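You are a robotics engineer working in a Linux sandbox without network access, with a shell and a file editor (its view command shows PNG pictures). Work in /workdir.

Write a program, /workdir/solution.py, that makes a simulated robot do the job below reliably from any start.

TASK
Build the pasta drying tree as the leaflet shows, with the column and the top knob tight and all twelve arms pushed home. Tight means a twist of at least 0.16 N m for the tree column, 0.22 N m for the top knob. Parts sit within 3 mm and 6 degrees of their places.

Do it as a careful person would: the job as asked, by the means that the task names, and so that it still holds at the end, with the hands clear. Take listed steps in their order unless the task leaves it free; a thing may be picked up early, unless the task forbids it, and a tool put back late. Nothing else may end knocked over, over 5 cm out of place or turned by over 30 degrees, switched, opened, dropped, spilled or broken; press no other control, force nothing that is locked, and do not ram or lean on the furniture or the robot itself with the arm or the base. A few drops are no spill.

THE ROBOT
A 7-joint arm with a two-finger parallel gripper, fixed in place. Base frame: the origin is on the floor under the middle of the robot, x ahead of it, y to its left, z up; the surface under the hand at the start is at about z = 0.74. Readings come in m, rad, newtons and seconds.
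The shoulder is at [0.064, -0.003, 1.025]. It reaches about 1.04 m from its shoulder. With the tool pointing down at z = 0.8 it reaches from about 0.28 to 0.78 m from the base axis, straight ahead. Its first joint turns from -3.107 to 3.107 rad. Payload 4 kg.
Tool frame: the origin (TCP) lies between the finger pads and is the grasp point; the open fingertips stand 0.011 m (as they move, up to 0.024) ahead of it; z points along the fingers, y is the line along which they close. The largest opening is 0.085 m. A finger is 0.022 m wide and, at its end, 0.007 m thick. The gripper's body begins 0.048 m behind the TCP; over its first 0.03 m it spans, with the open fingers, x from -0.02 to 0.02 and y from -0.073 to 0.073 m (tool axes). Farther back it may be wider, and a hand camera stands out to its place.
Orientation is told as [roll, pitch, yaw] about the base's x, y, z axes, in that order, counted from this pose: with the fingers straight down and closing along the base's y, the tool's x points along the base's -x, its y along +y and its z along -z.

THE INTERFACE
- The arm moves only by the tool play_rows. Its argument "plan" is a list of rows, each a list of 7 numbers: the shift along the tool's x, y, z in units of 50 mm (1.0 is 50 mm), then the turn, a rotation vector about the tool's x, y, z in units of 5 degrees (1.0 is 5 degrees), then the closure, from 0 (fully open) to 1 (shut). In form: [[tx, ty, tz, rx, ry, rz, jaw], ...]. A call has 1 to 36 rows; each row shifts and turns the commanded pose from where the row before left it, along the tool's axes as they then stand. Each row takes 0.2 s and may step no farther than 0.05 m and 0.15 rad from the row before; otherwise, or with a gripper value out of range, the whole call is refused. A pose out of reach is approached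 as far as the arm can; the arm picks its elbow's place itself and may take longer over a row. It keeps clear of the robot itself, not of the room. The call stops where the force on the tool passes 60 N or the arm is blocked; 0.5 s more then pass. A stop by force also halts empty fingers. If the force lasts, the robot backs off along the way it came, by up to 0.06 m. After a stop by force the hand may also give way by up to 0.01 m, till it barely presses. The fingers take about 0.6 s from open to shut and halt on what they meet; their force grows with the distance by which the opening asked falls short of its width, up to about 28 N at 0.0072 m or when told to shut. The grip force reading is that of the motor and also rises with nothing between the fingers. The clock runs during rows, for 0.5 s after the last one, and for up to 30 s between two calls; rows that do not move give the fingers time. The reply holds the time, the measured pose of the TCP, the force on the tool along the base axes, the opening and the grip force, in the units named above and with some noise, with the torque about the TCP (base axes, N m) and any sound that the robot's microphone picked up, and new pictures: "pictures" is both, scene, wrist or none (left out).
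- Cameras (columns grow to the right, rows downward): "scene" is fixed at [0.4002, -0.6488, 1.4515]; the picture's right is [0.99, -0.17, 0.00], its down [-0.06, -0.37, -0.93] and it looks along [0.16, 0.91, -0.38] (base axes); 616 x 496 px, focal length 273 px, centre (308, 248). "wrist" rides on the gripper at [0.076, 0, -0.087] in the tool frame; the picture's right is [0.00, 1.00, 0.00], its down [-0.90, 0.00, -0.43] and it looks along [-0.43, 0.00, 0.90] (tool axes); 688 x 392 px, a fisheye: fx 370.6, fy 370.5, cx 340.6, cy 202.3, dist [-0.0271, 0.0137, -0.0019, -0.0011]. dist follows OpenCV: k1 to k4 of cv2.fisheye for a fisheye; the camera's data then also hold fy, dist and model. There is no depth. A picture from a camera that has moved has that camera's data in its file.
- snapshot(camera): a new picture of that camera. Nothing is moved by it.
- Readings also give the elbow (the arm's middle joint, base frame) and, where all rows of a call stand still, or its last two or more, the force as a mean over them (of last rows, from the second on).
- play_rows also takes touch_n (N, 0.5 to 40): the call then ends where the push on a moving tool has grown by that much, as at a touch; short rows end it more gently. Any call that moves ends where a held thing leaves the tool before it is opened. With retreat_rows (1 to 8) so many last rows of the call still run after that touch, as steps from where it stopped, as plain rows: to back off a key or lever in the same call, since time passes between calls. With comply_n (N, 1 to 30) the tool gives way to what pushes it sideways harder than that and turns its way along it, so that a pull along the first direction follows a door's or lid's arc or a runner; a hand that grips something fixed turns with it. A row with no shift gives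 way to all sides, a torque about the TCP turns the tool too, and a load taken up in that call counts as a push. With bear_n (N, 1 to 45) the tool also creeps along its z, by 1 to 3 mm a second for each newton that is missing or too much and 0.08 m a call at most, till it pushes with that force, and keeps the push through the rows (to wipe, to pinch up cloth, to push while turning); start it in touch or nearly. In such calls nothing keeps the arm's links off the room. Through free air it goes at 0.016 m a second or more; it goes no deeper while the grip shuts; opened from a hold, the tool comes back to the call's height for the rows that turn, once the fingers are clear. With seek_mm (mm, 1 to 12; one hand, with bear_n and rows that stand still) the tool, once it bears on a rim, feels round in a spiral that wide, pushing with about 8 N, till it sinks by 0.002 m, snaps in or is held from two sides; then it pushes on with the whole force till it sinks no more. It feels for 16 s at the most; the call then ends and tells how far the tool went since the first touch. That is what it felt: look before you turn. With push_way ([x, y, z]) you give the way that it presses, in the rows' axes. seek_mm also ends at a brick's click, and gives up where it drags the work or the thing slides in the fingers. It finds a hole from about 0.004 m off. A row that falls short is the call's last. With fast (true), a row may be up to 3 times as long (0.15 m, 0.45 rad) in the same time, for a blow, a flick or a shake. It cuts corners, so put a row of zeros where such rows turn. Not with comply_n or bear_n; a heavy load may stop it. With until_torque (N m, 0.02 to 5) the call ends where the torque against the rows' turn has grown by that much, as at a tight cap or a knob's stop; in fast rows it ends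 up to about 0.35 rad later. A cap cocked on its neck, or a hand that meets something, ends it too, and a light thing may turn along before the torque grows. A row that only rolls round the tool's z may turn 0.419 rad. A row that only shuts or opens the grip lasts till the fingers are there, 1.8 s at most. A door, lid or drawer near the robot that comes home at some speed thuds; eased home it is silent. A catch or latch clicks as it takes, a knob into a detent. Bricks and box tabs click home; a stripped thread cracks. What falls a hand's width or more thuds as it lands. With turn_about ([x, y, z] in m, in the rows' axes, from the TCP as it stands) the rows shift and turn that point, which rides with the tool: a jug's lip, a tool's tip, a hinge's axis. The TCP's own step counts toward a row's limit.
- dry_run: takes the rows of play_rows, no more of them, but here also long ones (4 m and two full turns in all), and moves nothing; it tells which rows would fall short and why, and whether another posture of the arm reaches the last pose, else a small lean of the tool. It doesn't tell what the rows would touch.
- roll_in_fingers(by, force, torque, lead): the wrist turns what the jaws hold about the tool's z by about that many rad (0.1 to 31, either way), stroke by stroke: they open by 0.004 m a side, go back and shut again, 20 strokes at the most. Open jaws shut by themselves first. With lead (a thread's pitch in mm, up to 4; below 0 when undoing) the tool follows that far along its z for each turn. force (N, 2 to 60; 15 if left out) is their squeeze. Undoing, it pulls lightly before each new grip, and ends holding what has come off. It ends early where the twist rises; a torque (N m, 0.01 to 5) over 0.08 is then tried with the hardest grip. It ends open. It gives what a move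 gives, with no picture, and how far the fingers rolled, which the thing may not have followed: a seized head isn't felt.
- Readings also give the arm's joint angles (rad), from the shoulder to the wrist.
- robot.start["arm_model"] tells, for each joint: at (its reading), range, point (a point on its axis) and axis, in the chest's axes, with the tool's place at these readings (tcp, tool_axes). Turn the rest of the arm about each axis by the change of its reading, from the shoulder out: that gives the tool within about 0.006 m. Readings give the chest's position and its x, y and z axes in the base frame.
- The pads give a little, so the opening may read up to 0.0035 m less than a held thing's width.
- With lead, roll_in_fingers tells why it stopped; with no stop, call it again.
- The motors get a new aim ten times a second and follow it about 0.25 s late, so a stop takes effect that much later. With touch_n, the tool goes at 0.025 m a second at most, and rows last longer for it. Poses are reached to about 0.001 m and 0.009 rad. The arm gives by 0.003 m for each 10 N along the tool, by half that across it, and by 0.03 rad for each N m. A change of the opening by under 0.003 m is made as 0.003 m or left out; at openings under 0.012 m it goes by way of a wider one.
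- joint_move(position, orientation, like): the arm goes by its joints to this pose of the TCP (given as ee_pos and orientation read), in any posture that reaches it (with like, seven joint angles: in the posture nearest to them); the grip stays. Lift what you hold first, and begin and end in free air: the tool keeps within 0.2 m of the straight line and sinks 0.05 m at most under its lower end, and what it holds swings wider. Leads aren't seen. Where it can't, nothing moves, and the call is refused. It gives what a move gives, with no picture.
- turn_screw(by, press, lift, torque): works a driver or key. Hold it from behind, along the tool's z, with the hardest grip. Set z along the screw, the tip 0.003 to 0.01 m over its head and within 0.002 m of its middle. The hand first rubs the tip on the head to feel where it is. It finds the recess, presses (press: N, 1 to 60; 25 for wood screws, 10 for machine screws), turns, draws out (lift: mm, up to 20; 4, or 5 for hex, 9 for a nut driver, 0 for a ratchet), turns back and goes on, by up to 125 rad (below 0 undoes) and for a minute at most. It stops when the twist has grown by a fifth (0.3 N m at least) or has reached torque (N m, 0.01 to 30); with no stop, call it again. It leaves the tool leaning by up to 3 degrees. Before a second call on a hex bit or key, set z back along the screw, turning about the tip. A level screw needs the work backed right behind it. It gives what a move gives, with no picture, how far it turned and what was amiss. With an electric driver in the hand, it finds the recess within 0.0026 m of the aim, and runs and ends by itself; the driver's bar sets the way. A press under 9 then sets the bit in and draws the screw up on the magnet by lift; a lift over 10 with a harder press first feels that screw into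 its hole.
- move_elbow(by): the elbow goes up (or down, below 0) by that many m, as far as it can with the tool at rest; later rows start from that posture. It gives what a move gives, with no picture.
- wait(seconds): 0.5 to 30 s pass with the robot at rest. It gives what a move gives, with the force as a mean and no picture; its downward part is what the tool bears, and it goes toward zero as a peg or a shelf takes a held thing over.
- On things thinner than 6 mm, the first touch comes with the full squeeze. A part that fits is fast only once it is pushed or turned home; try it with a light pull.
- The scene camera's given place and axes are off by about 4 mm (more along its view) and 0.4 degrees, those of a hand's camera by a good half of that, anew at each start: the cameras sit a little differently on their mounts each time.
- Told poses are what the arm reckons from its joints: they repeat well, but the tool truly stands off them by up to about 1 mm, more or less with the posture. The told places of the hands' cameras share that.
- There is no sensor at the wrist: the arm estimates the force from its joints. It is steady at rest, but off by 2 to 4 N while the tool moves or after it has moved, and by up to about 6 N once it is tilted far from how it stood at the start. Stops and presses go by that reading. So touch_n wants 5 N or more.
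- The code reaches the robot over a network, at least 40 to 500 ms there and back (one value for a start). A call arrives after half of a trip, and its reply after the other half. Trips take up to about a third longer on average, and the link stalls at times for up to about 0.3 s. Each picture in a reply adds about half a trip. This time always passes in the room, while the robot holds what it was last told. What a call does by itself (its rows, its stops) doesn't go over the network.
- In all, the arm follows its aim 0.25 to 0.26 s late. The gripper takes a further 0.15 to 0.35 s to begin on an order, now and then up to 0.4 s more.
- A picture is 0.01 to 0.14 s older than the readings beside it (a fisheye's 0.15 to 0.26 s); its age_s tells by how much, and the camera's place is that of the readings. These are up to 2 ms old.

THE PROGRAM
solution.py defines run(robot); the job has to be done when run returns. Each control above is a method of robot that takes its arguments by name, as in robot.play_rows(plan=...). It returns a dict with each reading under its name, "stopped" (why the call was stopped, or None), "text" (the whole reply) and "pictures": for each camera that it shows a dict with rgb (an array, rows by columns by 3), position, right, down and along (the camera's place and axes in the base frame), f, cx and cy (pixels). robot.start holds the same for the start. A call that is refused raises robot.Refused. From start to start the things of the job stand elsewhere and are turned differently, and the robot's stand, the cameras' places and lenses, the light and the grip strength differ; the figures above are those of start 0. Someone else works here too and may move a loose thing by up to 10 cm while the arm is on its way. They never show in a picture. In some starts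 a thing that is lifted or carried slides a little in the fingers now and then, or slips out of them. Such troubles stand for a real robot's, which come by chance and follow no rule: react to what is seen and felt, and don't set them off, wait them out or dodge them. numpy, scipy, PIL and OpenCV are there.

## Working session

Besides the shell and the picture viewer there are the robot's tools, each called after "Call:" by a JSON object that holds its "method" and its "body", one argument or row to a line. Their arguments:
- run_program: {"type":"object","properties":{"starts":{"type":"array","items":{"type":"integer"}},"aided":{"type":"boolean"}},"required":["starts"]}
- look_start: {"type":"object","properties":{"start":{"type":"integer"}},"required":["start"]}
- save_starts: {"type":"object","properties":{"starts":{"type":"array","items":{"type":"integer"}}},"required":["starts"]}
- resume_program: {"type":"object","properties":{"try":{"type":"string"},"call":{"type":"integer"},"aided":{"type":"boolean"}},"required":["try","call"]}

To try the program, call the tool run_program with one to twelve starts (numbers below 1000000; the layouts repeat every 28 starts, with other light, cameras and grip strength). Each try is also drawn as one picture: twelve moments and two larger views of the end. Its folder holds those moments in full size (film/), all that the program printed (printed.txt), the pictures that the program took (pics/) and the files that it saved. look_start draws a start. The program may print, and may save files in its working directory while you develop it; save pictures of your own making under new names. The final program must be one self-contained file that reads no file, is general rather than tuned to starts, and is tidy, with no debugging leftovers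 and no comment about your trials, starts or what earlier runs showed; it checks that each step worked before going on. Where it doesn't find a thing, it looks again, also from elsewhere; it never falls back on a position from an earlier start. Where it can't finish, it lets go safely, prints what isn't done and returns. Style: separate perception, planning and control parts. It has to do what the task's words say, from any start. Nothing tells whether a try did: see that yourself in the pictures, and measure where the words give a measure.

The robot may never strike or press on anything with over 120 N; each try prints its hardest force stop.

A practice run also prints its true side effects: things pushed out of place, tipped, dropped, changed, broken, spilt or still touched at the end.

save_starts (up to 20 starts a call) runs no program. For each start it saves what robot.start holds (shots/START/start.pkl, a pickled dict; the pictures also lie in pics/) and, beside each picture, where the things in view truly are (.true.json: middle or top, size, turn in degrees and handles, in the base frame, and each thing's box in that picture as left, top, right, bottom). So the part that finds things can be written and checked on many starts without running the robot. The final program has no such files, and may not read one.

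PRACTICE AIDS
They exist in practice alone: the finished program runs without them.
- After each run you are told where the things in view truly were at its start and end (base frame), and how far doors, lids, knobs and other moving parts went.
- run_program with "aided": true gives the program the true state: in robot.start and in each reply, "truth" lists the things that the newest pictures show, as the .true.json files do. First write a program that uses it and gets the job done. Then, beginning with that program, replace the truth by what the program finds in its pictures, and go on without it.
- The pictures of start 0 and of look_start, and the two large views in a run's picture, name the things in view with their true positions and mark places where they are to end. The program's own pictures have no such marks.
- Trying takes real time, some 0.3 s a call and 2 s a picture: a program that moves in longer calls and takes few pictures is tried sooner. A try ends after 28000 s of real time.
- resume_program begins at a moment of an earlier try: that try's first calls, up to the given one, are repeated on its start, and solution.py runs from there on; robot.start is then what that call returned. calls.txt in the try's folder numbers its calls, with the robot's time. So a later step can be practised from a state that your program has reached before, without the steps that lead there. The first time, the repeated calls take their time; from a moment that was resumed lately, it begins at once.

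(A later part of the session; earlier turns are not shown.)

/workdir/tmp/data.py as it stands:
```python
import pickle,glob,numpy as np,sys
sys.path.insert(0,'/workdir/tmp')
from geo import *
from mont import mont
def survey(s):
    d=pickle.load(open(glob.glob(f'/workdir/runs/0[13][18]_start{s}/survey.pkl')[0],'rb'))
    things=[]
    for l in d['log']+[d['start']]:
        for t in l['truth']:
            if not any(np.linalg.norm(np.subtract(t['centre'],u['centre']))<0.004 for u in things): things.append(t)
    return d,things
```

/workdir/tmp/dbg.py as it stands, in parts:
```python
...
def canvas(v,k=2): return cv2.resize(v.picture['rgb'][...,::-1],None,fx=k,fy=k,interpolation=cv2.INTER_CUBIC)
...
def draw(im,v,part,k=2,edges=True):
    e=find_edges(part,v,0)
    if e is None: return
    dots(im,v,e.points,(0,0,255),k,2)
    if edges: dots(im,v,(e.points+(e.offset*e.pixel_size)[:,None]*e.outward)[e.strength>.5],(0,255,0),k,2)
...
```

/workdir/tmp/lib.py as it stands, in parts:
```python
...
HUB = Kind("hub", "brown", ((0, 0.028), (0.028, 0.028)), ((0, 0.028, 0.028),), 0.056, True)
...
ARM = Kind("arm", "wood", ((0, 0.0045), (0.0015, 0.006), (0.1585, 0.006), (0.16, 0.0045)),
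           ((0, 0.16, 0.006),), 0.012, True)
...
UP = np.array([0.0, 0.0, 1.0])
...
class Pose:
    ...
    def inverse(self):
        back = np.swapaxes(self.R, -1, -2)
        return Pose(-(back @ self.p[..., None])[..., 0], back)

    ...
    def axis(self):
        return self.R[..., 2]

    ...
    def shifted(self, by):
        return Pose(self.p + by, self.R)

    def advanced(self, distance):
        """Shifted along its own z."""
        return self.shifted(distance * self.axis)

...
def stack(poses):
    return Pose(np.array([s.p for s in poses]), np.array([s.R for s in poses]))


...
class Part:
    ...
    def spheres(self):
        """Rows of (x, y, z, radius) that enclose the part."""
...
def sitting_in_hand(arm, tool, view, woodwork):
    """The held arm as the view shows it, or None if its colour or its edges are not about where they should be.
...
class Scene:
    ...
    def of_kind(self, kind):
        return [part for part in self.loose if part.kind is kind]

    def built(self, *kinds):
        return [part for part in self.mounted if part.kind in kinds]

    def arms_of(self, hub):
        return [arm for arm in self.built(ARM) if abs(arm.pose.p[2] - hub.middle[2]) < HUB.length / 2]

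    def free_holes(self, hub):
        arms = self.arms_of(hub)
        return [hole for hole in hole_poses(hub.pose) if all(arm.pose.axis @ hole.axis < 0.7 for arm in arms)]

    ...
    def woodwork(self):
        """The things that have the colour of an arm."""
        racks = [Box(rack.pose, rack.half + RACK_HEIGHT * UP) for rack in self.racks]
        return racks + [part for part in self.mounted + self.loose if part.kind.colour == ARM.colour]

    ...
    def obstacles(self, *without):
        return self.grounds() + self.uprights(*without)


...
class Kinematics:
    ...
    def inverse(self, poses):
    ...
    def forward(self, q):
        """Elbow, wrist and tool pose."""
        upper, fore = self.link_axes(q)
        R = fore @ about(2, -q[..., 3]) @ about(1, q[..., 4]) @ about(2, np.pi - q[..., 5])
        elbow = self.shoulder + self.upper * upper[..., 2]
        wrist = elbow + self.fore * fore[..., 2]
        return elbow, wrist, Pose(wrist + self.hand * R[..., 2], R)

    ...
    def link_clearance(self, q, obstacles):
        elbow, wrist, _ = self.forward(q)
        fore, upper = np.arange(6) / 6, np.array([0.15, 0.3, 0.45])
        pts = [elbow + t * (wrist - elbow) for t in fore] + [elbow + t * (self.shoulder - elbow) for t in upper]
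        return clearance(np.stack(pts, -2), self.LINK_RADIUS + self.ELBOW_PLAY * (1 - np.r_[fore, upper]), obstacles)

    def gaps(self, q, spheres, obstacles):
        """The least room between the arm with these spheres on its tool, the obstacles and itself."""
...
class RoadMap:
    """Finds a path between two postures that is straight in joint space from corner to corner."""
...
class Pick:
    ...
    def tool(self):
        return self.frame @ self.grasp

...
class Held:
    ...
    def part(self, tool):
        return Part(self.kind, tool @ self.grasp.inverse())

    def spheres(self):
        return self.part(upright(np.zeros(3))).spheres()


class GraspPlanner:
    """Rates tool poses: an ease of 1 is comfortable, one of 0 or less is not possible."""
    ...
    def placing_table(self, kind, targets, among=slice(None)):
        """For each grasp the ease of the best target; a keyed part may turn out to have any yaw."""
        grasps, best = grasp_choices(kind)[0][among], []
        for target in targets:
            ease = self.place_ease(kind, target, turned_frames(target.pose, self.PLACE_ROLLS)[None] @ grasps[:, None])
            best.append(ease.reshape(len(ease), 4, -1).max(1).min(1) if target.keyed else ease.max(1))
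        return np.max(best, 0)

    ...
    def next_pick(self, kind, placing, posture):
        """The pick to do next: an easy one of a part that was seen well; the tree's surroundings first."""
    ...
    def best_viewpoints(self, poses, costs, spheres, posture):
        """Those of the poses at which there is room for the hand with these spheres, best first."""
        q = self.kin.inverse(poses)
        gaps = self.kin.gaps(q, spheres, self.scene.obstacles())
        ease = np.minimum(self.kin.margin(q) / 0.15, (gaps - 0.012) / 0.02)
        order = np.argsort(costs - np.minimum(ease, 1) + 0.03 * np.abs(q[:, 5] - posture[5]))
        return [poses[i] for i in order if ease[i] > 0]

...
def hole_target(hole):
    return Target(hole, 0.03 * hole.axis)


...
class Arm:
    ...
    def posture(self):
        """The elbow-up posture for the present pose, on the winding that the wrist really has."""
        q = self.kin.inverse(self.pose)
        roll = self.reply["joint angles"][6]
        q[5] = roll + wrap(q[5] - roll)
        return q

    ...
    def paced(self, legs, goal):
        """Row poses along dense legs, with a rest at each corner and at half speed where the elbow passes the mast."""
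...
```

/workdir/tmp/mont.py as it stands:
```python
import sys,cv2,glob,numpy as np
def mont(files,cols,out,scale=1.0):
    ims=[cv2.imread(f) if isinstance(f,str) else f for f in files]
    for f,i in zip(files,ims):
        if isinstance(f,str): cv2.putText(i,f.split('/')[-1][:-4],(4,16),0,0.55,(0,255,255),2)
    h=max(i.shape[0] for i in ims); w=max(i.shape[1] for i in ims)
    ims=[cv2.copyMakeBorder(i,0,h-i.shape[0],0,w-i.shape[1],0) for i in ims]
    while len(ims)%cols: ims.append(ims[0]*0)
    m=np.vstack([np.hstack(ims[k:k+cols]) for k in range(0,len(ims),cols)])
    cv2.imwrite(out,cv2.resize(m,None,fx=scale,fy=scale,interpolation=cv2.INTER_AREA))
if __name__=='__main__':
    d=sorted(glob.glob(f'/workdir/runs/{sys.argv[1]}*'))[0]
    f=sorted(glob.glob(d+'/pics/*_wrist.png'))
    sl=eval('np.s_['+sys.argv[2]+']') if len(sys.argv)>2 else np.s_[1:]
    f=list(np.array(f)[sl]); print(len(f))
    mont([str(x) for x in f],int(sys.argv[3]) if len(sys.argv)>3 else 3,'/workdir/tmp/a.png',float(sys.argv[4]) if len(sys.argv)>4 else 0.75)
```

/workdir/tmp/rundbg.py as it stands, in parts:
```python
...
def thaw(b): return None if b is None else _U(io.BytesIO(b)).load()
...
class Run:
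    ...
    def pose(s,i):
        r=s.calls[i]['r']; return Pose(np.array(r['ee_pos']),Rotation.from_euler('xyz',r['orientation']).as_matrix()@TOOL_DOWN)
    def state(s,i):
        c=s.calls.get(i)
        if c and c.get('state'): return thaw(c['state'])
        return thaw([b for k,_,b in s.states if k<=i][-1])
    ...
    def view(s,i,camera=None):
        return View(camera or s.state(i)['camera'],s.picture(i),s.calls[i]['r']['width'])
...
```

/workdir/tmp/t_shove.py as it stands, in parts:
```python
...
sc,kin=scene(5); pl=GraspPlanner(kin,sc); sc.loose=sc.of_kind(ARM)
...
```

```bash
cd /workdir/tmp && python3 - <<'E'
from rundbg import *
r=Run('058_start26')
for c in r.calls.values():
    if 326<=c['i']<=340:
        x=c['r']; print(c['i'],c['n'],c['rows'],x['time'],x['ee_pos'],x['orientation'],'J',np.round(x['joint angles'],2),'E',x['elbow'],x['force'],(x['stopped'] or '')[:60])
print(r.calls[336]['r']['text'])
print(r.calls[337]['r']['text'])
st=r.state(335); sc=st['scene']; kin=st['kin']
print(sc.base.pose.p, kin.shoulder)
arm=r.arm(335); arm.held=None; arm.aim=st['aim']
pl=GraspPlanner(kin,sc)
hub=sc.built(HUB)[0]
targets=[hole_target(h) for h in sc.free_holes(hub)]
pick=pl.next_pick(ARM,pl.placing_table(ARM,targets),arm.posture())
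print(pick.score,pick.part.middle,pick.tool.p,pick.tool.axis)
start=pick.tool.advanced(-0.08)
options = list(itertools.product((-0.09, 0.09, -0.06, 0.06, 0.0), (0.02, 0.07, 0.14)))
poses = [start.shifted(aside * start.R[:, 1] + rise * UP) for aside, rise in options]
costs = [3 * rise - 6 * abs(aside) for aside, rise in options]
sph=arm.spheres(pick.opening)
goal=pl.best_viewpoints(stack(poses),np.array(costs),sph,arm.posture())[0]
print('q0',arm.posture(),'goal',goal.p,kin.inverse(goal))
legs=RoadMap(kin,arm.posture(),kin.inverse(goal),sph,sc.obstacles()).legs()
P=arm.paced(legs,goal); print(len(legs),len(P))
for i,p in enumerate(P):
    q=kin.inverse(p); e,w,_=kin.forward(q)
    print(i+1,p.p.round(3),p.axis.round(2),q.round(2),'E',e.round(3),'gap',kin.gaps(q[None],sph,sc.obstacles()).round(3),'link',kin.link_clearance(q[None],sc.obstacles()).round(3))
E
```

```text
326 play_rows 1 1095.5 [0.233, 0.346, 1.1201] [-0.002, -0.005, 2.484] J [ 0.88  0.18 -0.27  1.42  0.04  1.54 -1.81] E [0.1118, 0.0551, 1.439] [-1.0, 0.6, -0.4] 
327 play_rows 5 1097.4 [0.1239, 0.3815, 1.1203] [-0.002, 0.0, 2.78] J [ 1.08  0.2  -0.41  1.42  0.08  1.54 -1.84] E [0.1031, 0.0682, 1.4381] [-1.5, 0.7, -0.8] 
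328 play_rows 1 1098.3 [0.124, 0.3815, 1.1204] [-0.002, 0.0, 2.78] J [ 1.08  0.2  -0.41  1.42  0.08  1.54 -1.84] E [0.1031, 0.0669, 1.438] [-1.6, 0.8, -0.7] 
329 play_rows 5 1100.2 [0.0094, 0.3845, 1.12] [0.003, -0.002, 3.074] J [ 1.28  0.22 -0.54  1.41  0.11  1.55 -1.88] E [0.091, 0.0821, 1.4359] [-0.5, 0.7, 0.9] 
330 play_rows 1 1101.1 [0.0095, 0.3844, 1.1201] [0.003, -0.002, 3.072] J [ 1.28  0.22 -0.54  1.41  0.11  1.55 -1.88] E [0.0909, 0.081, 1.437] [-0.4, 0.8, 1.0] 
331 play_rows 28 1108.7 [0.3501, 0.3725, 1.0364] [0.0, -0.649, -0.024] J [ 0.73  0.37 -0.77  1.76  0.98  1.24  1.25] E [0.1759, 0.0941, 1.4182] [-1.2, 0.7, 0.2] 
332 move_elbow 0 1110.1 [0.3501, 0.3725, 1.0367] [0.002, -0.651, -0.026] J [ 0.83  0.34 -0.62  1.77  0.92  1.19  1.29] E [0.1559, 0.096, 1.423] [-1.3, 1.2, 0.7] 
333 play_rows 1 1111.0 [0.3501, 0.3725, 1.0365] [0.0, -0.649, -0.026] J [ 0.83  0.34 -0.62  1.77  0.92  1.19  1.29] E [0.1559, 0.096, 1.423] [-1.2, 1.3, 0.7] 
334 play_rows 11 1114.1 [0.3894, 0.414, 1.0447] [0.0, -0.503, -1.065] J [ 0.98  0.78 -0.38  0.86  0.64  1.88  0.86] E [0.2299, 0.2422, 1.3239] [-0.8, 1.9, 1.0] 
335 play_rows 1 1115.0 [0.3894, 0.4139, 1.0448] [0.0, -0.503, -1.065] J [ 0.98  0.78 -0.39  0.86  0.64  1.88  0.86] E [0.2299, 0.2422, 1.3239] [-0.9, 1.9, 0.9] 
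336 play_rows 36 1131.5 [0.3054, 0.2507, 1.0392] [0.009, -0.201, -2.208] J [ 0.6   0.28 -0.3   1.58  0.1   1.49  0.03] E [0.1589, 0.0601, 1.429] [1.8, 3.7, -0.2] stopped in row 29: the force on the tool passed its limit at
337 play_rows 13 1133.6 [0.3053, 0.252, 1.0375] [-0.009, -0.162, -2.389] J [ 0.58  0.26 -0.27  1.61  0.04  1.44 -0.1 ] E [0.1511, 0.0521, 1.4321] [1.4, 4.1, -0.6] stopped in row 3: the force on the tool passed its limit at 
338 play_rows 11 1136.5 [0.134, 0.5193, 1.1166] [0.007, -0.002, 2.852] J [ 1.38  0.54 -0.09  0.91  0.04  1.7  -1.74] E [0.1051, 0.2111, 1.386] [-0.7, 0.7, -0.1] 
339 play_rows 1 1137.5 [0.134, 0.5193, 1.1167] [0.007, -0.002, 2.852] J [ 1.38  0.54 -0.09  0.91  0.04  1.7  -1.74] E [0.1051, 0.2111, 1.386] [-0.7, 0.7, 0.0] 
340 play_rows 6 1139.6 [0.2837, 0.4756, 1.1193] [0.003, -0.004, 2.557] J [ 1.13  0.54  0.    0.9  -0.    1.71 -1.71] E [0.157, 0.1921, 1.3858] [-1.2, 1.0, 0.2] 
time: 1131.5
ee_pos: [0.3054, 0.2507, 1.0392]
orientation: [0.009, -0.201, -2.208]
force: [1.8, 3.7, -0.2]
ft_torque: [0.02, -0.33, 0.11]
width: 0.0328
grip_force: 15.6
joint angles: [0.597, 0.283, -0.295, 1.583, 0.099, 1.489, 0.026]
elbow: [0.1589, 0.0601, 1.429]
joints allow a turn about the tool's z of: [3.316, -4.014]
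chest position: [0.0001, 0.0001, 1.0249]
chest axes: [[1.0, 0.0, 0.0], [0.0, 1.0, -0.0001], [0.0, 0.0001, 1.0]]
stops so far: 1, the hardest at 89 N
stopped in row 29: the force on the tool passed its limit at 89 N (the readings are from after the stop); the commanded pose is now the measured one
time: 1133.6
ee_pos: [0.3053, 0.252, 1.0375]
orientation: [-0.009, -0.162, -2.389]
force: [1.4, 4.1, -0.6]
ft_torque: [-0.19, -0.17, 0.01]
width: 0.034
grip_force: 21.4
joint angles: [0.578, 0.255, -0.267, 1.614, 0.045, 1.442, -0.098]
elbow: [0.1511, 0.0521, 1.4321]
joints allow a turn about the tool's z of: [3.142, -4.189]
chest position: [0.0002, 0.0001, 1.0249]
chest axes: [[1.0, 0.0, -0.0001], [0.0, 1.0, -0.0001], [0.0001, 0.0001, 1.0]]
stops so far: 2, the hardest at 94 N
stopped in row 3: the force on the tool passed its limit at 94 N (the readings are from after the stop); the commanded pose is now the measured one
[0.4134 0.3706 0.74  ] [0.06   0.     1.0249]
1.4527208665533373 [0.2832 0.3028 0.746 ] [0.2897 0.2995 0.7682] [-0.2636  0.1337 -0.9553]
q0 [1.1296 0.7538 0.8672 0.4146 1.8104 0.9872] goal [0.27   0.2085 0.8646] [ 0.5206  0.3745  2.1491 -0.3458  0.8166 -0.7269]
5 41
1 [0.398 0.399 1.055] [ 0.23 -0.42 -0.88] [1.11 0.72 0.9  0.42 1.8  1.01] E [0.185 0.249 1.341] gap [0.029] link [0.05]
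2 [0.406 0.383 1.064] [ 0.23 -0.42 -0.88] [1.08 0.69 0.92 0.43 1.8  1.04] E [0.186 0.237 1.349] gap [0.025] link [0.05]
3 [0.406 0.383 1.064] [ 0.23 -0.42 -0.88] [1.08 0.69 0.92 0.43 1.8  1.04] E [0.186 0.237 1.349] gap [0.025] link [0.05]
4 [0.407 0.38  1.063] [ 0.2  -0.39 -0.9 ] [1.05 0.67 0.95 0.38 1.77 0.94] E [0.189 0.226 1.355] gap [0.023] link [0.05]
5 [0.408 0.376 1.063] [ 0.17 -0.35 -0.92] [1.02 0.65 0.97 0.34 1.74 0.85] E [0.192 0.216 1.361] gap [0.021] link [0.05]
6 [0.409 0.374 1.063] [ 0.14 -0.31 -0.94] [0.99 0.62 0.99 0.29 1.71 0.76] E [0.194 0.206 1.367] gap [0.02] link [0.05]
7 [0.409 0.371 1.063] [ 0.11 -0.27 -0.96] [0.97 0.6  1.01 0.25 1.69 0.68] E [0.195 0.196 1.372] gap [0.02] link [0.05]
8 [0.409 0.369 1.065] [ 0.09 -0.23 -0.97] [0.94 0.58 1.03 0.21 1.66 0.59] E [0.196 0.186 1.377] gap [0.02] link [0.05]
9 [0.409 0.368 1.066] [ 0.07 -0.18 -0.98] [0.91 0.56 1.05 0.17 1.64 0.5 ] E [0.196 0.176 1.382] gap [0.021] link [0.05]
10 [0.41  0.367 1.069] [ 0.05 -0.14 -0.99] [0.88 0.54 1.07 0.12 1.61 0.42] E [0.196 0.166 1.387] gap [0.022] link [0.05]
11 [0.41  0.366 1.072] [ 0.03 -0.09 -1.  ] [0.86 0.52 1.09 0.08 1.59 0.33] E [0.196 0.157 1.391] gap [0.024] link [0.05]
12 [0.41  0.365 1.075] [ 0.01 -0.05 -1.  ] [0.83 0.49 1.11 0.04 1.56 0.25] E [0.195 0.147 1.395] gap [0.024] link [0.05]
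13 [0.411 0.365 1.079] [-0. -0. -1.] [0.8  0.47 1.13 0.   1.54 0.16] E [0.193 0.138 1.399] gap [0.024] link [0.05]
14 [0.411 0.365 1.079] [-0. -0. -1.] [0.8  0.47 1.13 0.   1.54 0.16] E [0.193 0.138 1.399] gap [0.024] link [0.05]
15 [0.397 0.354 1.074] [-0.   -0.06 -1.  ] [0.83 0.46 1.17 0.04 1.56 0.23] E [0.187 0.139 1.401] gap [0.021] link [0.05]
16 [0.384 0.343 1.069] [-0.   -0.12 -0.99] [0.86 0.46 1.2  0.08 1.57 0.3 ] E [0.18  0.14  1.403] gap [0.021] link [0.05]
17 [0.372 0.331 1.066] [ 0.   -0.17 -0.98] [0.89 0.45 1.23 0.11 1.59 0.37] E [0.174 0.141 1.405] gap [0.024] link [0.05]
18 [0.361 0.319 1.063] [ 0.01 -0.23 -0.97] [0.92 0.44 1.27 0.15 1.61 0.44] E [0.168 0.142 1.406] gap [0.03] link [0.05]
19 [0.351 0.306 1.061] [ 0.03 -0.28 -0.96] [0.95 0.43 1.3  0.19 1.63 0.51] E [0.162 0.142 1.408] gap [0.033] link [0.05]
20 [0.341 0.294 1.061] [ 0.04 -0.34 -0.94] [0.98 0.42 1.34 0.23 1.65 0.58] E [0.156 0.142 1.409] gap [0.039] link [0.05]
21 [0.341 0.294 1.061] [ 0.04 -0.34 -0.94] [0.98 0.42 1.34 0.23 1.65 0.58] E [0.156 0.142 1.409] gap [0.039] link [0.05]
22 [0.335 0.283 1.049] [ 0.   -0.31 -0.95] [0.95 0.4  1.4  0.18 1.61 0.49] E [0.155 0.132 1.413] gap [0.047] link [0.05]
23 [0.327 0.273 1.038] [-0.04 -0.29 -0.96] [0.91 0.37 1.46 0.15 1.56 0.39] E [0.154 0.122 1.417] gap [0.036] link [0.05]
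24 [0.319 0.264 1.028] [-0.07 -0.26 -0.96] [0.88 0.35 1.52 0.11 1.52 0.31] E [0.152 0.112 1.42 ] gap [0.028] link [0.05]
25 [0.311 0.255 1.018] [-0.11 -0.23 -0.97] [0.85 0.33 1.58 0.07 1.48 0.22] E [0.15  0.103 1.423] gap [0.025] link [0.05]
26 [0.302 0.247 1.009] [-0.14 -0.2  -0.97] [0.83 0.31 1.64 0.03 1.44 0.13] E [0.147 0.094 1.426] gap [0.028] link [0.05]
27 [0.302 0.247 1.009] [-0.14 -0.2  -0.97] [0.83 0.31 1.64 0.03 1.44 0.13] E [0.147 0.094 1.426] gap [0.028] link [0.05]
28 [0.299 0.246 0.992] [-0.17 -0.17 -0.97] [ 0.8   0.32  1.69 -0.    1.38  0.05] E [0.152 0.094 1.425] gap [0.027] link [0.05]
29 [0.296 0.244 0.977] [-0.19 -0.14 -0.97] [ 0.77  0.32  1.73 -0.04  1.32 -0.02] E [0.156 0.093 1.424] gap [0.032] link [0.05]
30 [0.293 0.242 0.962] [-0.21 -0.11 -0.97] [ 0.74  0.33  1.78 -0.07  1.27 -0.1 ] E [0.16  0.092 1.423] gap [0.037] link [0.05]
31 [0.29  0.24  0.949] [-0.23 -0.07 -0.97] [ 0.72  0.33  1.82 -0.1   1.21 -0.17] E [0.164 0.09  1.423] gap [0.042] link [0.05]
32 [0.287 0.237 0.936] [-0.25 -0.04 -0.97] [ 0.69  0.34  1.86 -0.13  1.16 -0.25] E [0.168 0.089 1.422] gap [0.05] link [0.05]
33 [0.284 0.234 0.924] [-0.26 -0.01 -0.97] [ 0.66  0.34  1.91 -0.17  1.11 -0.32] E [0.172 0.088 1.421] gap [0.05] link [0.05]
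34 [0.282 0.231 0.913] [-0.27  0.02 -0.96] [ 0.64  0.35  1.95 -0.2   1.06 -0.39] E [0.176 0.086 1.42 ] gap [0.05] link [0.05]
35 [0.279 0.227 0.902] [-0.27  0.04 -0.96] [ 0.62  0.35  1.99 -0.23  1.01 -0.46] E [0.179 0.084 1.42 ] gap [0.05] link [0.05]
36 [0.277 0.223 0.892] [-0.27  0.07 -0.96] [ 0.59  0.36  2.03 -0.26  0.96 -0.53] E [0.183 0.083 1.419] gap [0.05] link [0.05]
37 [0.275 0.219 0.882] [-0.27  0.09 -0.96] [ 0.57  0.36  2.07 -0.29  0.91 -0.59] E [0.187 0.081 1.418] gap [0.05] link [0.05]
38 [0.272 0.214 0.873] [-0.27  0.11 -0.96] [ 0.54  0.37  2.11 -0.32  0.86 -0.66] E [0.19  0.079 1.417] gap [0.05] link [0.05]
39 [0.27  0.209 0.865] [-0.26  0.13 -0.96] [ 0.52  0.37  2.15 -0.35  0.82 -0.73] E [0.194 0.077 1.417] gap [0.05] link [0.05]
40 [0.27  0.209 0.865] [-0.26  0.13 -0.96] [ 0.52  0.37  2.15 -0.35  0.82 -0.73] E [0.194 0.077 1.417] gap [0.05] link [0.05]
41 [0.27  0.209 0.865] [-0.26  0.13 -0.96] [ 0.52  0.37  2.15 -0.35  0.82 -0.73] E [0.194 0.077 1.417] gap [0.05] link [0.05]
```

```bash
cd /workdir/tmp && cat dbg.py | head -40; cat t_shove.py; python3 - <<'E'
from rundbg import *
r=Run('058_start26')
ims=[]
for i in [p for p in r.pics if 246<=p<=262 or 284<=p<=289]:
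    print(i); ims.append(cv2.imread(r.files[i]))
ims=ims[:6]
cv2.imwrite('m.png',np.vstack([np.hstack(ims[k:k+2]) for k in range(0,len(ims)-1,2)]))
st=r.state(250); sc=st['scene']
print(sc.leaflet.pose.p, sc.leaflet.pose.R, sc.leaflet.half, sc.table.pose.p, sc.table.pose.R[:,0], sc.table.half)
for a in sc.of_kind(ARM): print(a.middle,a.pose.axis)
for k in sc.racks: print('rack',k.pose.p,k.pose.R[:,0])
E
```

```text
import sys; sys.path.insert(0,'/workdir/tmp')
import data, geo
from mont import mont
from lib import *
import lib
np.set_printoptions(precision=4,suppress=True,linewidth=200)
def canvas(v,k=2): return cv2.resize(v.picture['rgb'][...,::-1],None,fx=k,fy=k,interpolation=cv2.INTER_CUBIC)
def dots(im,v,pts,col,k=2,r=1):
    for u in v.project(np.reshape(pts,(-1,3))): cv2.circle(im,(int((u[0]+.5)*k*16-8),int((u[1]+.5)*k*16-8)),r*16//2,col,-1,cv2.LINE_AA,4)
def draw(im,v,part,k=2,edges=True):
    e=find_edges(part,v,0)
    if e is None: return
    dots(im,v,e.points,(0,0,255),k,2)
    if edges: dots(im,v,(e.points+(e.offset*e.pixel_size)[:,None]*e.outward)[e.strength>.5],(0,255,0),k,2)
def crop(im,v,p,w,h,k=2):
    u=(v.project(np.reshape(p,(1,3)))[0]*k).astype(int); im=cv2.copyMakeBorder(im,h,h,w,w,0)
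    return im[max(0,u[1]+h//2):u[1]+h//2+h,max(0,u[0]+w//2):u[0]+w//2+w].copy()
def svs(s):
    d,th=data.survey(s); cam=HandCamera(); cam.learn_tint([l['pic'] for l in d['log']])
    return [View(cam,l['pic'],0.085) for l in d['log']],th,d
import pickle
KINDS={k.name:k for k in (BASE,COLUMN,HUB,SPACER,KNOB,ARM)}
def scene(s):
    sc,parts=pickle.load(open(f'/workdir/tmp/scene{s}.pkl','rb'))
    for p in parts: p.kind=KINDS[p.kind.name]
    sc.base=[p for p in parts if p.kind is BASE][0]
    sc.loose=[p for p in parts if p.kind is not BASE and (p.kind is not SPACER or p.support>0.6)]
    return sc,Kinematics(data.survey(s)[0]['start'])
def tree(sc):
    ax=sc.base.pose.p
    sc.mounted=[Part(COLUMN,upright(at_height(ax,TABLE_Z+BASE_HEIGHT)))]
    for l in range(3):
        sc.mounted+=[Part(HUB,upright(at_height(ax,hub_foot(l)))),Part(SPACER,upright(at_height(ax,hub_foot(l)+HUB.length)))]
    sc.mounted+=[Part(KNOB,upright(at_height(ax,hub_foot(3))))]
    sc.loose=sc.of_kind(ARM)
import glob
def cal(s):
    d=pickle.load(open(sorted(glob.glob(f'/workdir/runs/0[34][90]_start{s}/survey.pkl'))[-1],'rb'))
    cam=HandCamera(); cam.learn_tint([l['pic'] for l in d['log'] if l['tag']=='sweep'])
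    things=[]
import sys,time; sys.path.insert(0,'/workdir/tmp')
from dbg import *
from rundbg import Run
lib.trace=lambda *a:None
def show(pl,a):
    t0=time.time(); print('part',a.middle,np.degrees(bearing(a.pose.axis)).round(),'cornered',pl.cornered(a))
    for k in range(3):
        if not pl.cornered(a): print('  free', pl.any_pick(a) and pl.any_pick(a).score); return
        sp=ShovePlanner(pl,a)
        try: push,p=sp.plan()
        except Lost as e: print('  ',e); return
        print('  nudge',sp.nudge,'start',p[1].p,'shift',push.length*push.way,'axis',p[1].axis.round(2),'x',p[1].R[:,0].round(2),'%.1fs'%(time.time()-t0))
        a.pose=push.outcome(a).pose
sc,kin=scene(5); pl=GraspPlanner(kin,sc); sc.loose=sc.of_kind(ARM)
a=min(sc.loose,key=lambda a:np.linalg.norm(a.middle-(0.539,-0.211,0.753)))
a.pose=holding(ARM.length/2*UP,at_height(a.middle,0.752),axes_along(at_height(a.pose.axis,0))); show(pl,a)
r=Run('042_start4'); st=r.state(643); sc=st['scene']; pl=GraspPlanner(st['kin'],sc); sc.leaflet.pose=sc.leaflet.pose@upright((0.002,0,0))
a=Part(ARM,holding(ARM.length/2*UP,(0.796,-0.198,0.746),axes_along(heading(np.radians(-94))))); sc.loose=[a]; show(pl,a)
for s in range(0,14,2):
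    sc,kin=scene(s); pl=GraspPlanner(kin,sc); L=sc.leaflet
    foot=at_height(L.pose.world((0,0,-LEAFLET_HEIGHT/2)),0.746); n=unit(at_height(L.pose.R[:,0],0))
    for off in (0,0.12):
        a=Part(ARM,holding(0.08*UP,foot-0.009*n+off*L.pose.R[:,1],axes_along(L.pose.R[:,1]))); sc.loose=[a]; print(s,'range',kin.range_of(a.middle).round(2),end=' '); show(pl,a)
248
250
260
262
286
288
[0.8403 0.3489 0.8813] [[ 0.7233 -0.6446  0.2477]
 [ 0.6098  0.7645  0.2089]
 [-0.324   0.      0.946 ]] [0.004 0.22  0.155] [0.4999 0.4554 0.74  ] [0.7116 0.7026 0.    ] [0.351 0.699 0.   ]
[0.2268 0.4747 0.746 ] [-0.9878  0.1555  0.    ]
[0.2838 0.302  0.746 ] [-0.8927  0.4506  0.    ]
[0.4508 0.542  0.746 ] [-0.3237  0.9462  0.    ]
[0.4144 0.667  0.746 ] [0.6405 0.768  0.    ]
[0.5958 0.3001 0.7497] [ 0.1679  0.9847 -0.0457]
[0.7534 0.1466 0.7616] [ 0.6065  0.7949 -0.0166]
[0.1076 0.7698 0.746 ] [-0.9459 -0.3243  0.    ]
[0.6491 0.2237 0.7633] [ 0.6046  0.7957 -0.0365]
[0.6764 0.1496 0.7595] [ 0.5732  0.8092 -0.1292]
[ 0.7022 -0.0453  0.746 ] [-0.9911 -0.1328  0.    ]
[0.8689 0.1241 0.746 ] [-0.1837  0.983   0.    ]
[0.1751 0.6494 0.752 ] [-0.5456  0.838   0.    ]
rack [0.2104 0.6291 0.74  ] [-0.7026  0.7116  0.    ]
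rack [0.6976 0.1826 0.74  ] [-0.7895  0.6138  0.    ]
```

View /workdir/tmp/m.png

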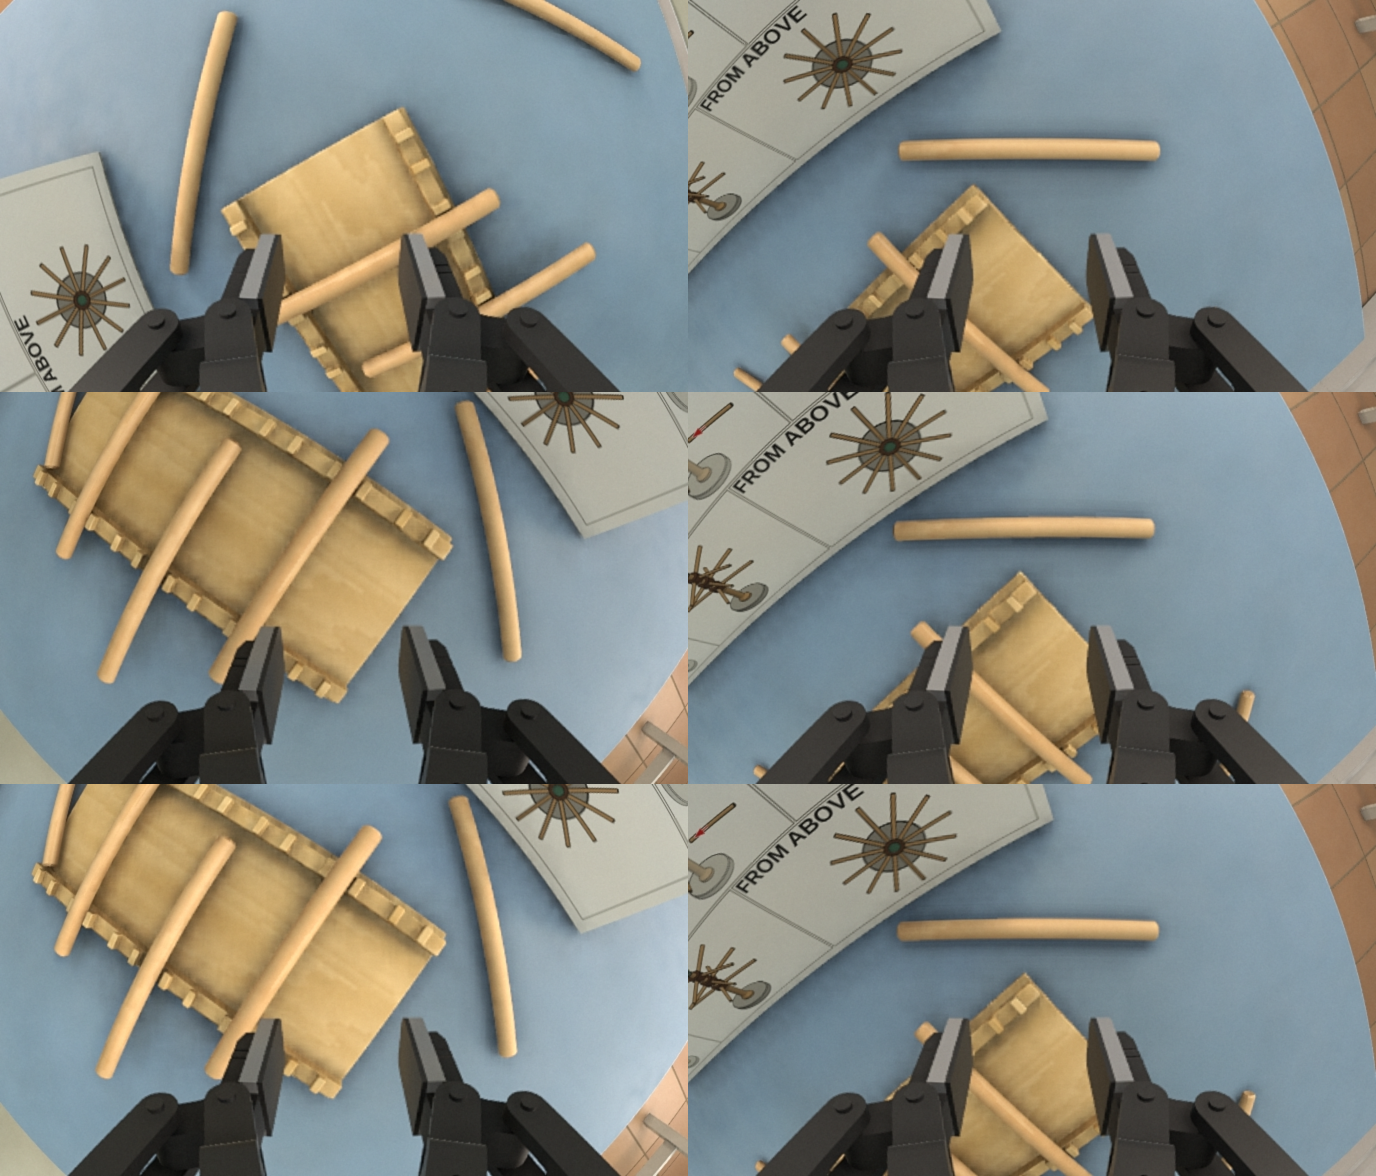

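```bash
cd /workdir && grep -nE "TROUBLE|!|shove" runs/058_start27/trace.txt | cut -c1-200; sed -n '/arm 3 of the top/,/arm 4 of the top/p' runs/058_start27/trace.txt | cut -c1-200 | head -50; grep -n "\.max(" src/*.py | cut -c1-170
```

```text
87:[158 534s c51]    ! play_rows stopped in row 3: the held thing left the tool
88:[158 534s c51] TROUBLE the hub has left the fingers
165:[271 943s c72]    ! roll_in_fingers stopped: the twist at the wrist rose to the torque asked for
376:[529 1424s c100] TROUBLE the pictures gave too little to compute with (zero-size array to reduction operation maximum which has no identity)
377:[542 1446s c101]    ! play_rows heard: thud | stopped in row 4: the held thing left the tool
378:[542 1446s c101] TROUBLE the arm has left the fingers
[517 1401s c98] STEP fitting arm 3 of the top hub
[517 1401s c98] pick arm 0.84 lean 1.37 [21.7  0.  84.9]
[521 1410s c99] refit arm 1.00 [-1.9  0.5 -2.3] [0.7235 0.2854 0.746 ]
[521 1410s c99]    anew 0.39 26.00 lean 1.87 [ 22.2   0.  137.8]
[527 1420s c100]    sitting 0 [100.] [-0.8  1.7 -0.2]
[527 1420s c100] held arm 0.37 1.00 foot [-0.4  1.7  0.7] tip 0.19 12.00
[529 1424s c100] TROUBLE the pictures gave too little to compute with (zero-size array to reduction operation maximum which has no identity)
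[542 1446s c101]    ! play_rows heard: thud | stopped in row 4: the held thing left the tool
[542 1446s c101] TROUBLE the arm has left the fingers
[563 1482s c103]    sighted tree 0.83 [-0.1  1.5 -0.2]
[563 1482s c103]    sighted tree 0.75 [ 0.   1.6 -0.6]
[563 1482s c103] tree [ 0.24  -0.274  0.   ] [0.4938 0.3283 0.74  ]
[563 1482s c103]    yaw -32.50 0.01 6.66
[563 1482s c103]    yaw -43.01 0.02 24.58
[563 1482s c103]    yaw -1.51 0.46 7.03
[563 1482s c103] stock a1.00 a0.97
[563 1482s c103] pick arm 1.55 lean 1.37 [21.7  0.  84.9]
[567 1497s c110] refit arm 1.00 [-2.9 -0.8  0. ] [ 0.6985 -0.0348  0.746 ]
[567 1497s c110]    anew 1.55 26.00 lean 1.37 [21.7  0.  84.9]
[572 1505s c110]    sitting 0 [100.   93.3] [ 0.2  0.9 -0.5]
[572 1505s c110] held arm 0.25 0.94 foot [-0.5  0.9 -0.1] tip 0.08 12.00
[574 1511s c111]    sitting 0 [ 93.  89. 100.] [ 0.5 -0.7 -0.1]
[574 1511s c111] held arm 0.43 0.87 foot [-0.2 -0.7 -0.5] tip -0.39 12.00
[574 1511s c111]    sighted tree 0.93 [-0.5 -0.2 -0.1]
[574 1511s c111]    hole 0.51 0.91 0.50 1.20
[576 1514s c111]    press 25.00 at 25.16 F [-1.8 -0.7  0.8]
[576 1514s c111] probe [0. 0. 0.]
[577 1516s c111]    press 14.00 at 13.77 F [2.8 2.  0.5]
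[578 1518s c111]    press 8.50 at 8.85 F [0.7 2.5 0. ]
[579 1519s c111]    press 2.50 at 2.55 F [ 0.   2.5 -1.6]
[580 1520s c111]    press -2.50 at -0.95 F [4.6 1.6 0.7]
[581 1521s c111]    press -1.45 at -0.95 F [4.7 1.6 0.7]
[582 1522s c111]    press -1.45 at -0.95 F [4.6 1.7 0.7]
[583 1523s c111]    press -1.45 at -0.95 F [4.7 1.7 0.7]
[584 1524s c111]    press -1.45 at -0.95 F [4.7 1.6 0.7]
[585 1525s c111]    press -1.45 at -0.95 F [4.7 1.6 0.7]
[588 1529s c111]    hanging 0.98 0.21 3.67 0.95
[588 1529s c111] STEP fitting arm 4 of the top hub
src/10_geometry.py:194:    rise = np.max(radii * np.cos(kind.slope) - (heights - centre) * np.sin(kind.slope))
src/10_geometry.py:230:        return np.linalg.norm(np.maximum(d, 0), axis=-1) + np.minimum(d.max(-1), 0)
src/20_views.py:21:        yellow, red, light = tints(pixels[pixels.max(1) < 250].astype(np.float32))
src/20_views.py:197:    peak = np.maximum(peak - 0.6 * peak.max(1, keepdims=True), 1e-9)
src/20_views.py:412:    if np.abs(ends - rest).max() < 0.004:
src/20_views.py:458:    return np.maximum(score - 0.8 * score.max(), 1e-12)
src/20_views.py:470:    return float(np.angle(summit(contrast) @ np.exp(4j * angles[:len(contrast)])) / 4), float(contrast.max())
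src/30_finding.py:98:    yaw = max(angles, key=lambda angle: np.diff(counts(angle)).max())
src/30_finding.py:99:    spans = [bins[:-1][c > 0.25 * c.max()][[0, -1]] + (0, 0.006) for c in (counts(yaw), counts(yaw + np.pi / 2))]
src/30_finding.py:222:        if any(rack.covers(middle) and np.abs(rack.pose.local(ends)[:, 1]).max() < RAIL_OFFSET - low
src/40_planning.py:38:    spans = (np.linalg.norm(pts - centres[:, None], axis=-1) + radii).max(1)
src/40_planning.py:196:        return np.linspace(one, other, int(np.abs(other - one).max() / step) + 2)
src/50_grasps.py:159:            best.append(ease.reshape(len(ease), 4, -1).max(1).min(1) if target.keyed else ease.max(1))
src/50_grasps.py:160:        return np.max(best, 0)
src/50_grasps.py:293:            return np.max(np.where(ease > 0, ease - costs[among], -3))
src/50_grasps.py:358:            place = at_height(point - ((tip @ way).max() + 0.0035) * way, ground + 0.006 - tip[:, 2].min())
src/50_grasps.py:359:            left, right = (tip @ side).max() + 0.001, (tip @ side).min() - 0.001
src/50_grasps.py:371:            if ease.max() > 0:
src/80_hands.py:24:        if placing.max() <= 0:
```

```bash
cd /workdir/tmp && python3 - <<'E'
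from rundbg import *
r=Run('058_start27')
for i in range(521,545):
    c=r.calls[i]; x=c['r']; print(i,c['n'],c['k'],c['rows'],x['time'],x['ee_pos'],x['width'],(x['stopped'] or '')[:60])
st=[thaw(b) for k,n,b in r.states if k==529][0]; sc=st['scene']
print(st['held'], len(sc.built(ARM)), [len(sc.arms_of(h)) for h in sc.built(HUB)], len(sc.loose))
E
```

```text
521 play_rows {'pictures': 'wrist'} 1 1409.7 [0.7164, 0.2593, 0.8467] 0.0256 
522 play_rows {} 7 1412.1 [0.7551, 0.299, 0.8439] 0.0256 
523 play_rows {} 4 1413.5 [0.7681, 0.3048, 0.7968] 0.0256 
524 play_rows {'touch_n': 9} 8 1415.7 [0.7765, 0.3082, 0.7678] 0.0256 
525 play_rows {} 1 1416.9 [0.7765, 0.3082, 0.7682] 0.012 
526 play_rows {} 6 1418.7 [0.7761, 0.3082, 0.8285] 0.012 
527 play_rows {'pictures': 'wrist'} 1 1419.6 [0.7761, 0.3082, 0.8285] 0.012 
528 play_rows {} 14 1423.7 [0.5852, 0.3038, 1.0879] 0.012 
529 play_rows {'pictures': 'wrist'} 1 1424.5 [0.5854, 0.3038, 1.0877] 0.012 
530 play_rows {} 19 1429.3 [0.1015, 0.5857, 1.1203] 0.012 
531 play_rows {'pictures': 'wrist'} 1 1430.1 [0.1016, 0.5857, 1.1203] 0.012 
532 play_rows {} 7 1432.3 [0.2706, 0.5473, 1.1204] 0.0116 
533 play_rows {'pictures': 'wrist'} 1 1433.1 [0.2704, 0.5474, 1.1203] 0.0116 
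534 play_rows {} 7 1435.2 [0.4212, 0.4617, 1.1205] 0.0116 
535 play_rows {'pictures': 'wrist'} 1 1436.0 [0.421, 0.4618, 1.1204] 0.0116 
536 play_rows {} 7 1438.2 [0.541, 0.3361, 1.1193] 0.0116 
537 play_rows {'pictures': 'wrist'} 1 1439.0 [0.5409, 0.3363, 1.1192] 0.0116 
538 play_rows {} 7 1441.1 [0.6187, 0.181, 1.1195] 0.0116 
539 play_rows {'pictures': 'wrist'} 1 1441.9 [0.6186, 0.1812, 1.1195] 0.0116 
540 play_rows {} 7 1444.0 [0.6458, 0.0095, 1.1206] 0.0116 
541 play_rows {'pictures': 'wrist'} 1 1444.8 [0.6459, 0.0097, 1.1203] 0.0116 
542 play_rows {} 7 1446.4 [0.6354, -0.1117, 1.1194] 0.0 stopped in row 4: the held thing left the tool; the commande
543 play_rows {} 8 1448.6 [0.4235, -0.1351, 1.1202] 0.0852 
544 play_rows {'pictures': 'wrist'} 1 1449.4 [0.4238, -0.1351, 1.1201] 0.0852 
Held(kind=Kind(name='arm', colour='wood', profile=((0, 0.0045), (0.0015, 0.006), (0.1585, 0.006), (0.16, 0.0045)), blocks=((0, 0.16, 0.006),), grip_width=0.012, reversible=True, slope=0.0), grasp=Pose(p=array([ 0.0225, -0.001 ,  0.1379]), R=array([[ 0.2894,  0.    , -0.9572],
       [ 0.0047,  1.    ,  0.0014],
       [ 0.9572, -0.0049,  0.2894]]))) 10 [4, 4, 2] 1
```

```bash
cd /workdir/tmp && python3 - <<'E'
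from rundbg import *
import traceback
r=Run('058_start27')
st=r.state(529); sc=st['scene']; held=st['held']; held.kind=ARM
v=r.view(529); tool=r.pose(529)
try:
    print(sitting_in_hand(held.part(tool),tool,v,sc.woodwork()))
except Exception: traceback.print_exc()
im=canvas(v); draw(im,v,held.part(tool)); cv2.imwrite('m.png',im)
E
```

```text
   sitting 0 [] [-0.6227 -0.1313  0.0166]
Part(kind=Kind(name='arm', colour='wood', profile=((0, 0.0045), (0.0015, 0.006), (0.1585, 0.006), (0.16, 0.0045)), blocks=((0, 0.16, 0.006),), grip_width=0.012, reversible=True, slope=0.0), pose=Pose(p=array([0.4822, 0.2099, 1.097 ]), R=array([[ 0.167 ,  0.6687,  0.7245],
       [ 0.1552, -0.7435,  0.6505],
       [ 0.9737,  0.0038, -0.228 ]])), support=0.25)
```

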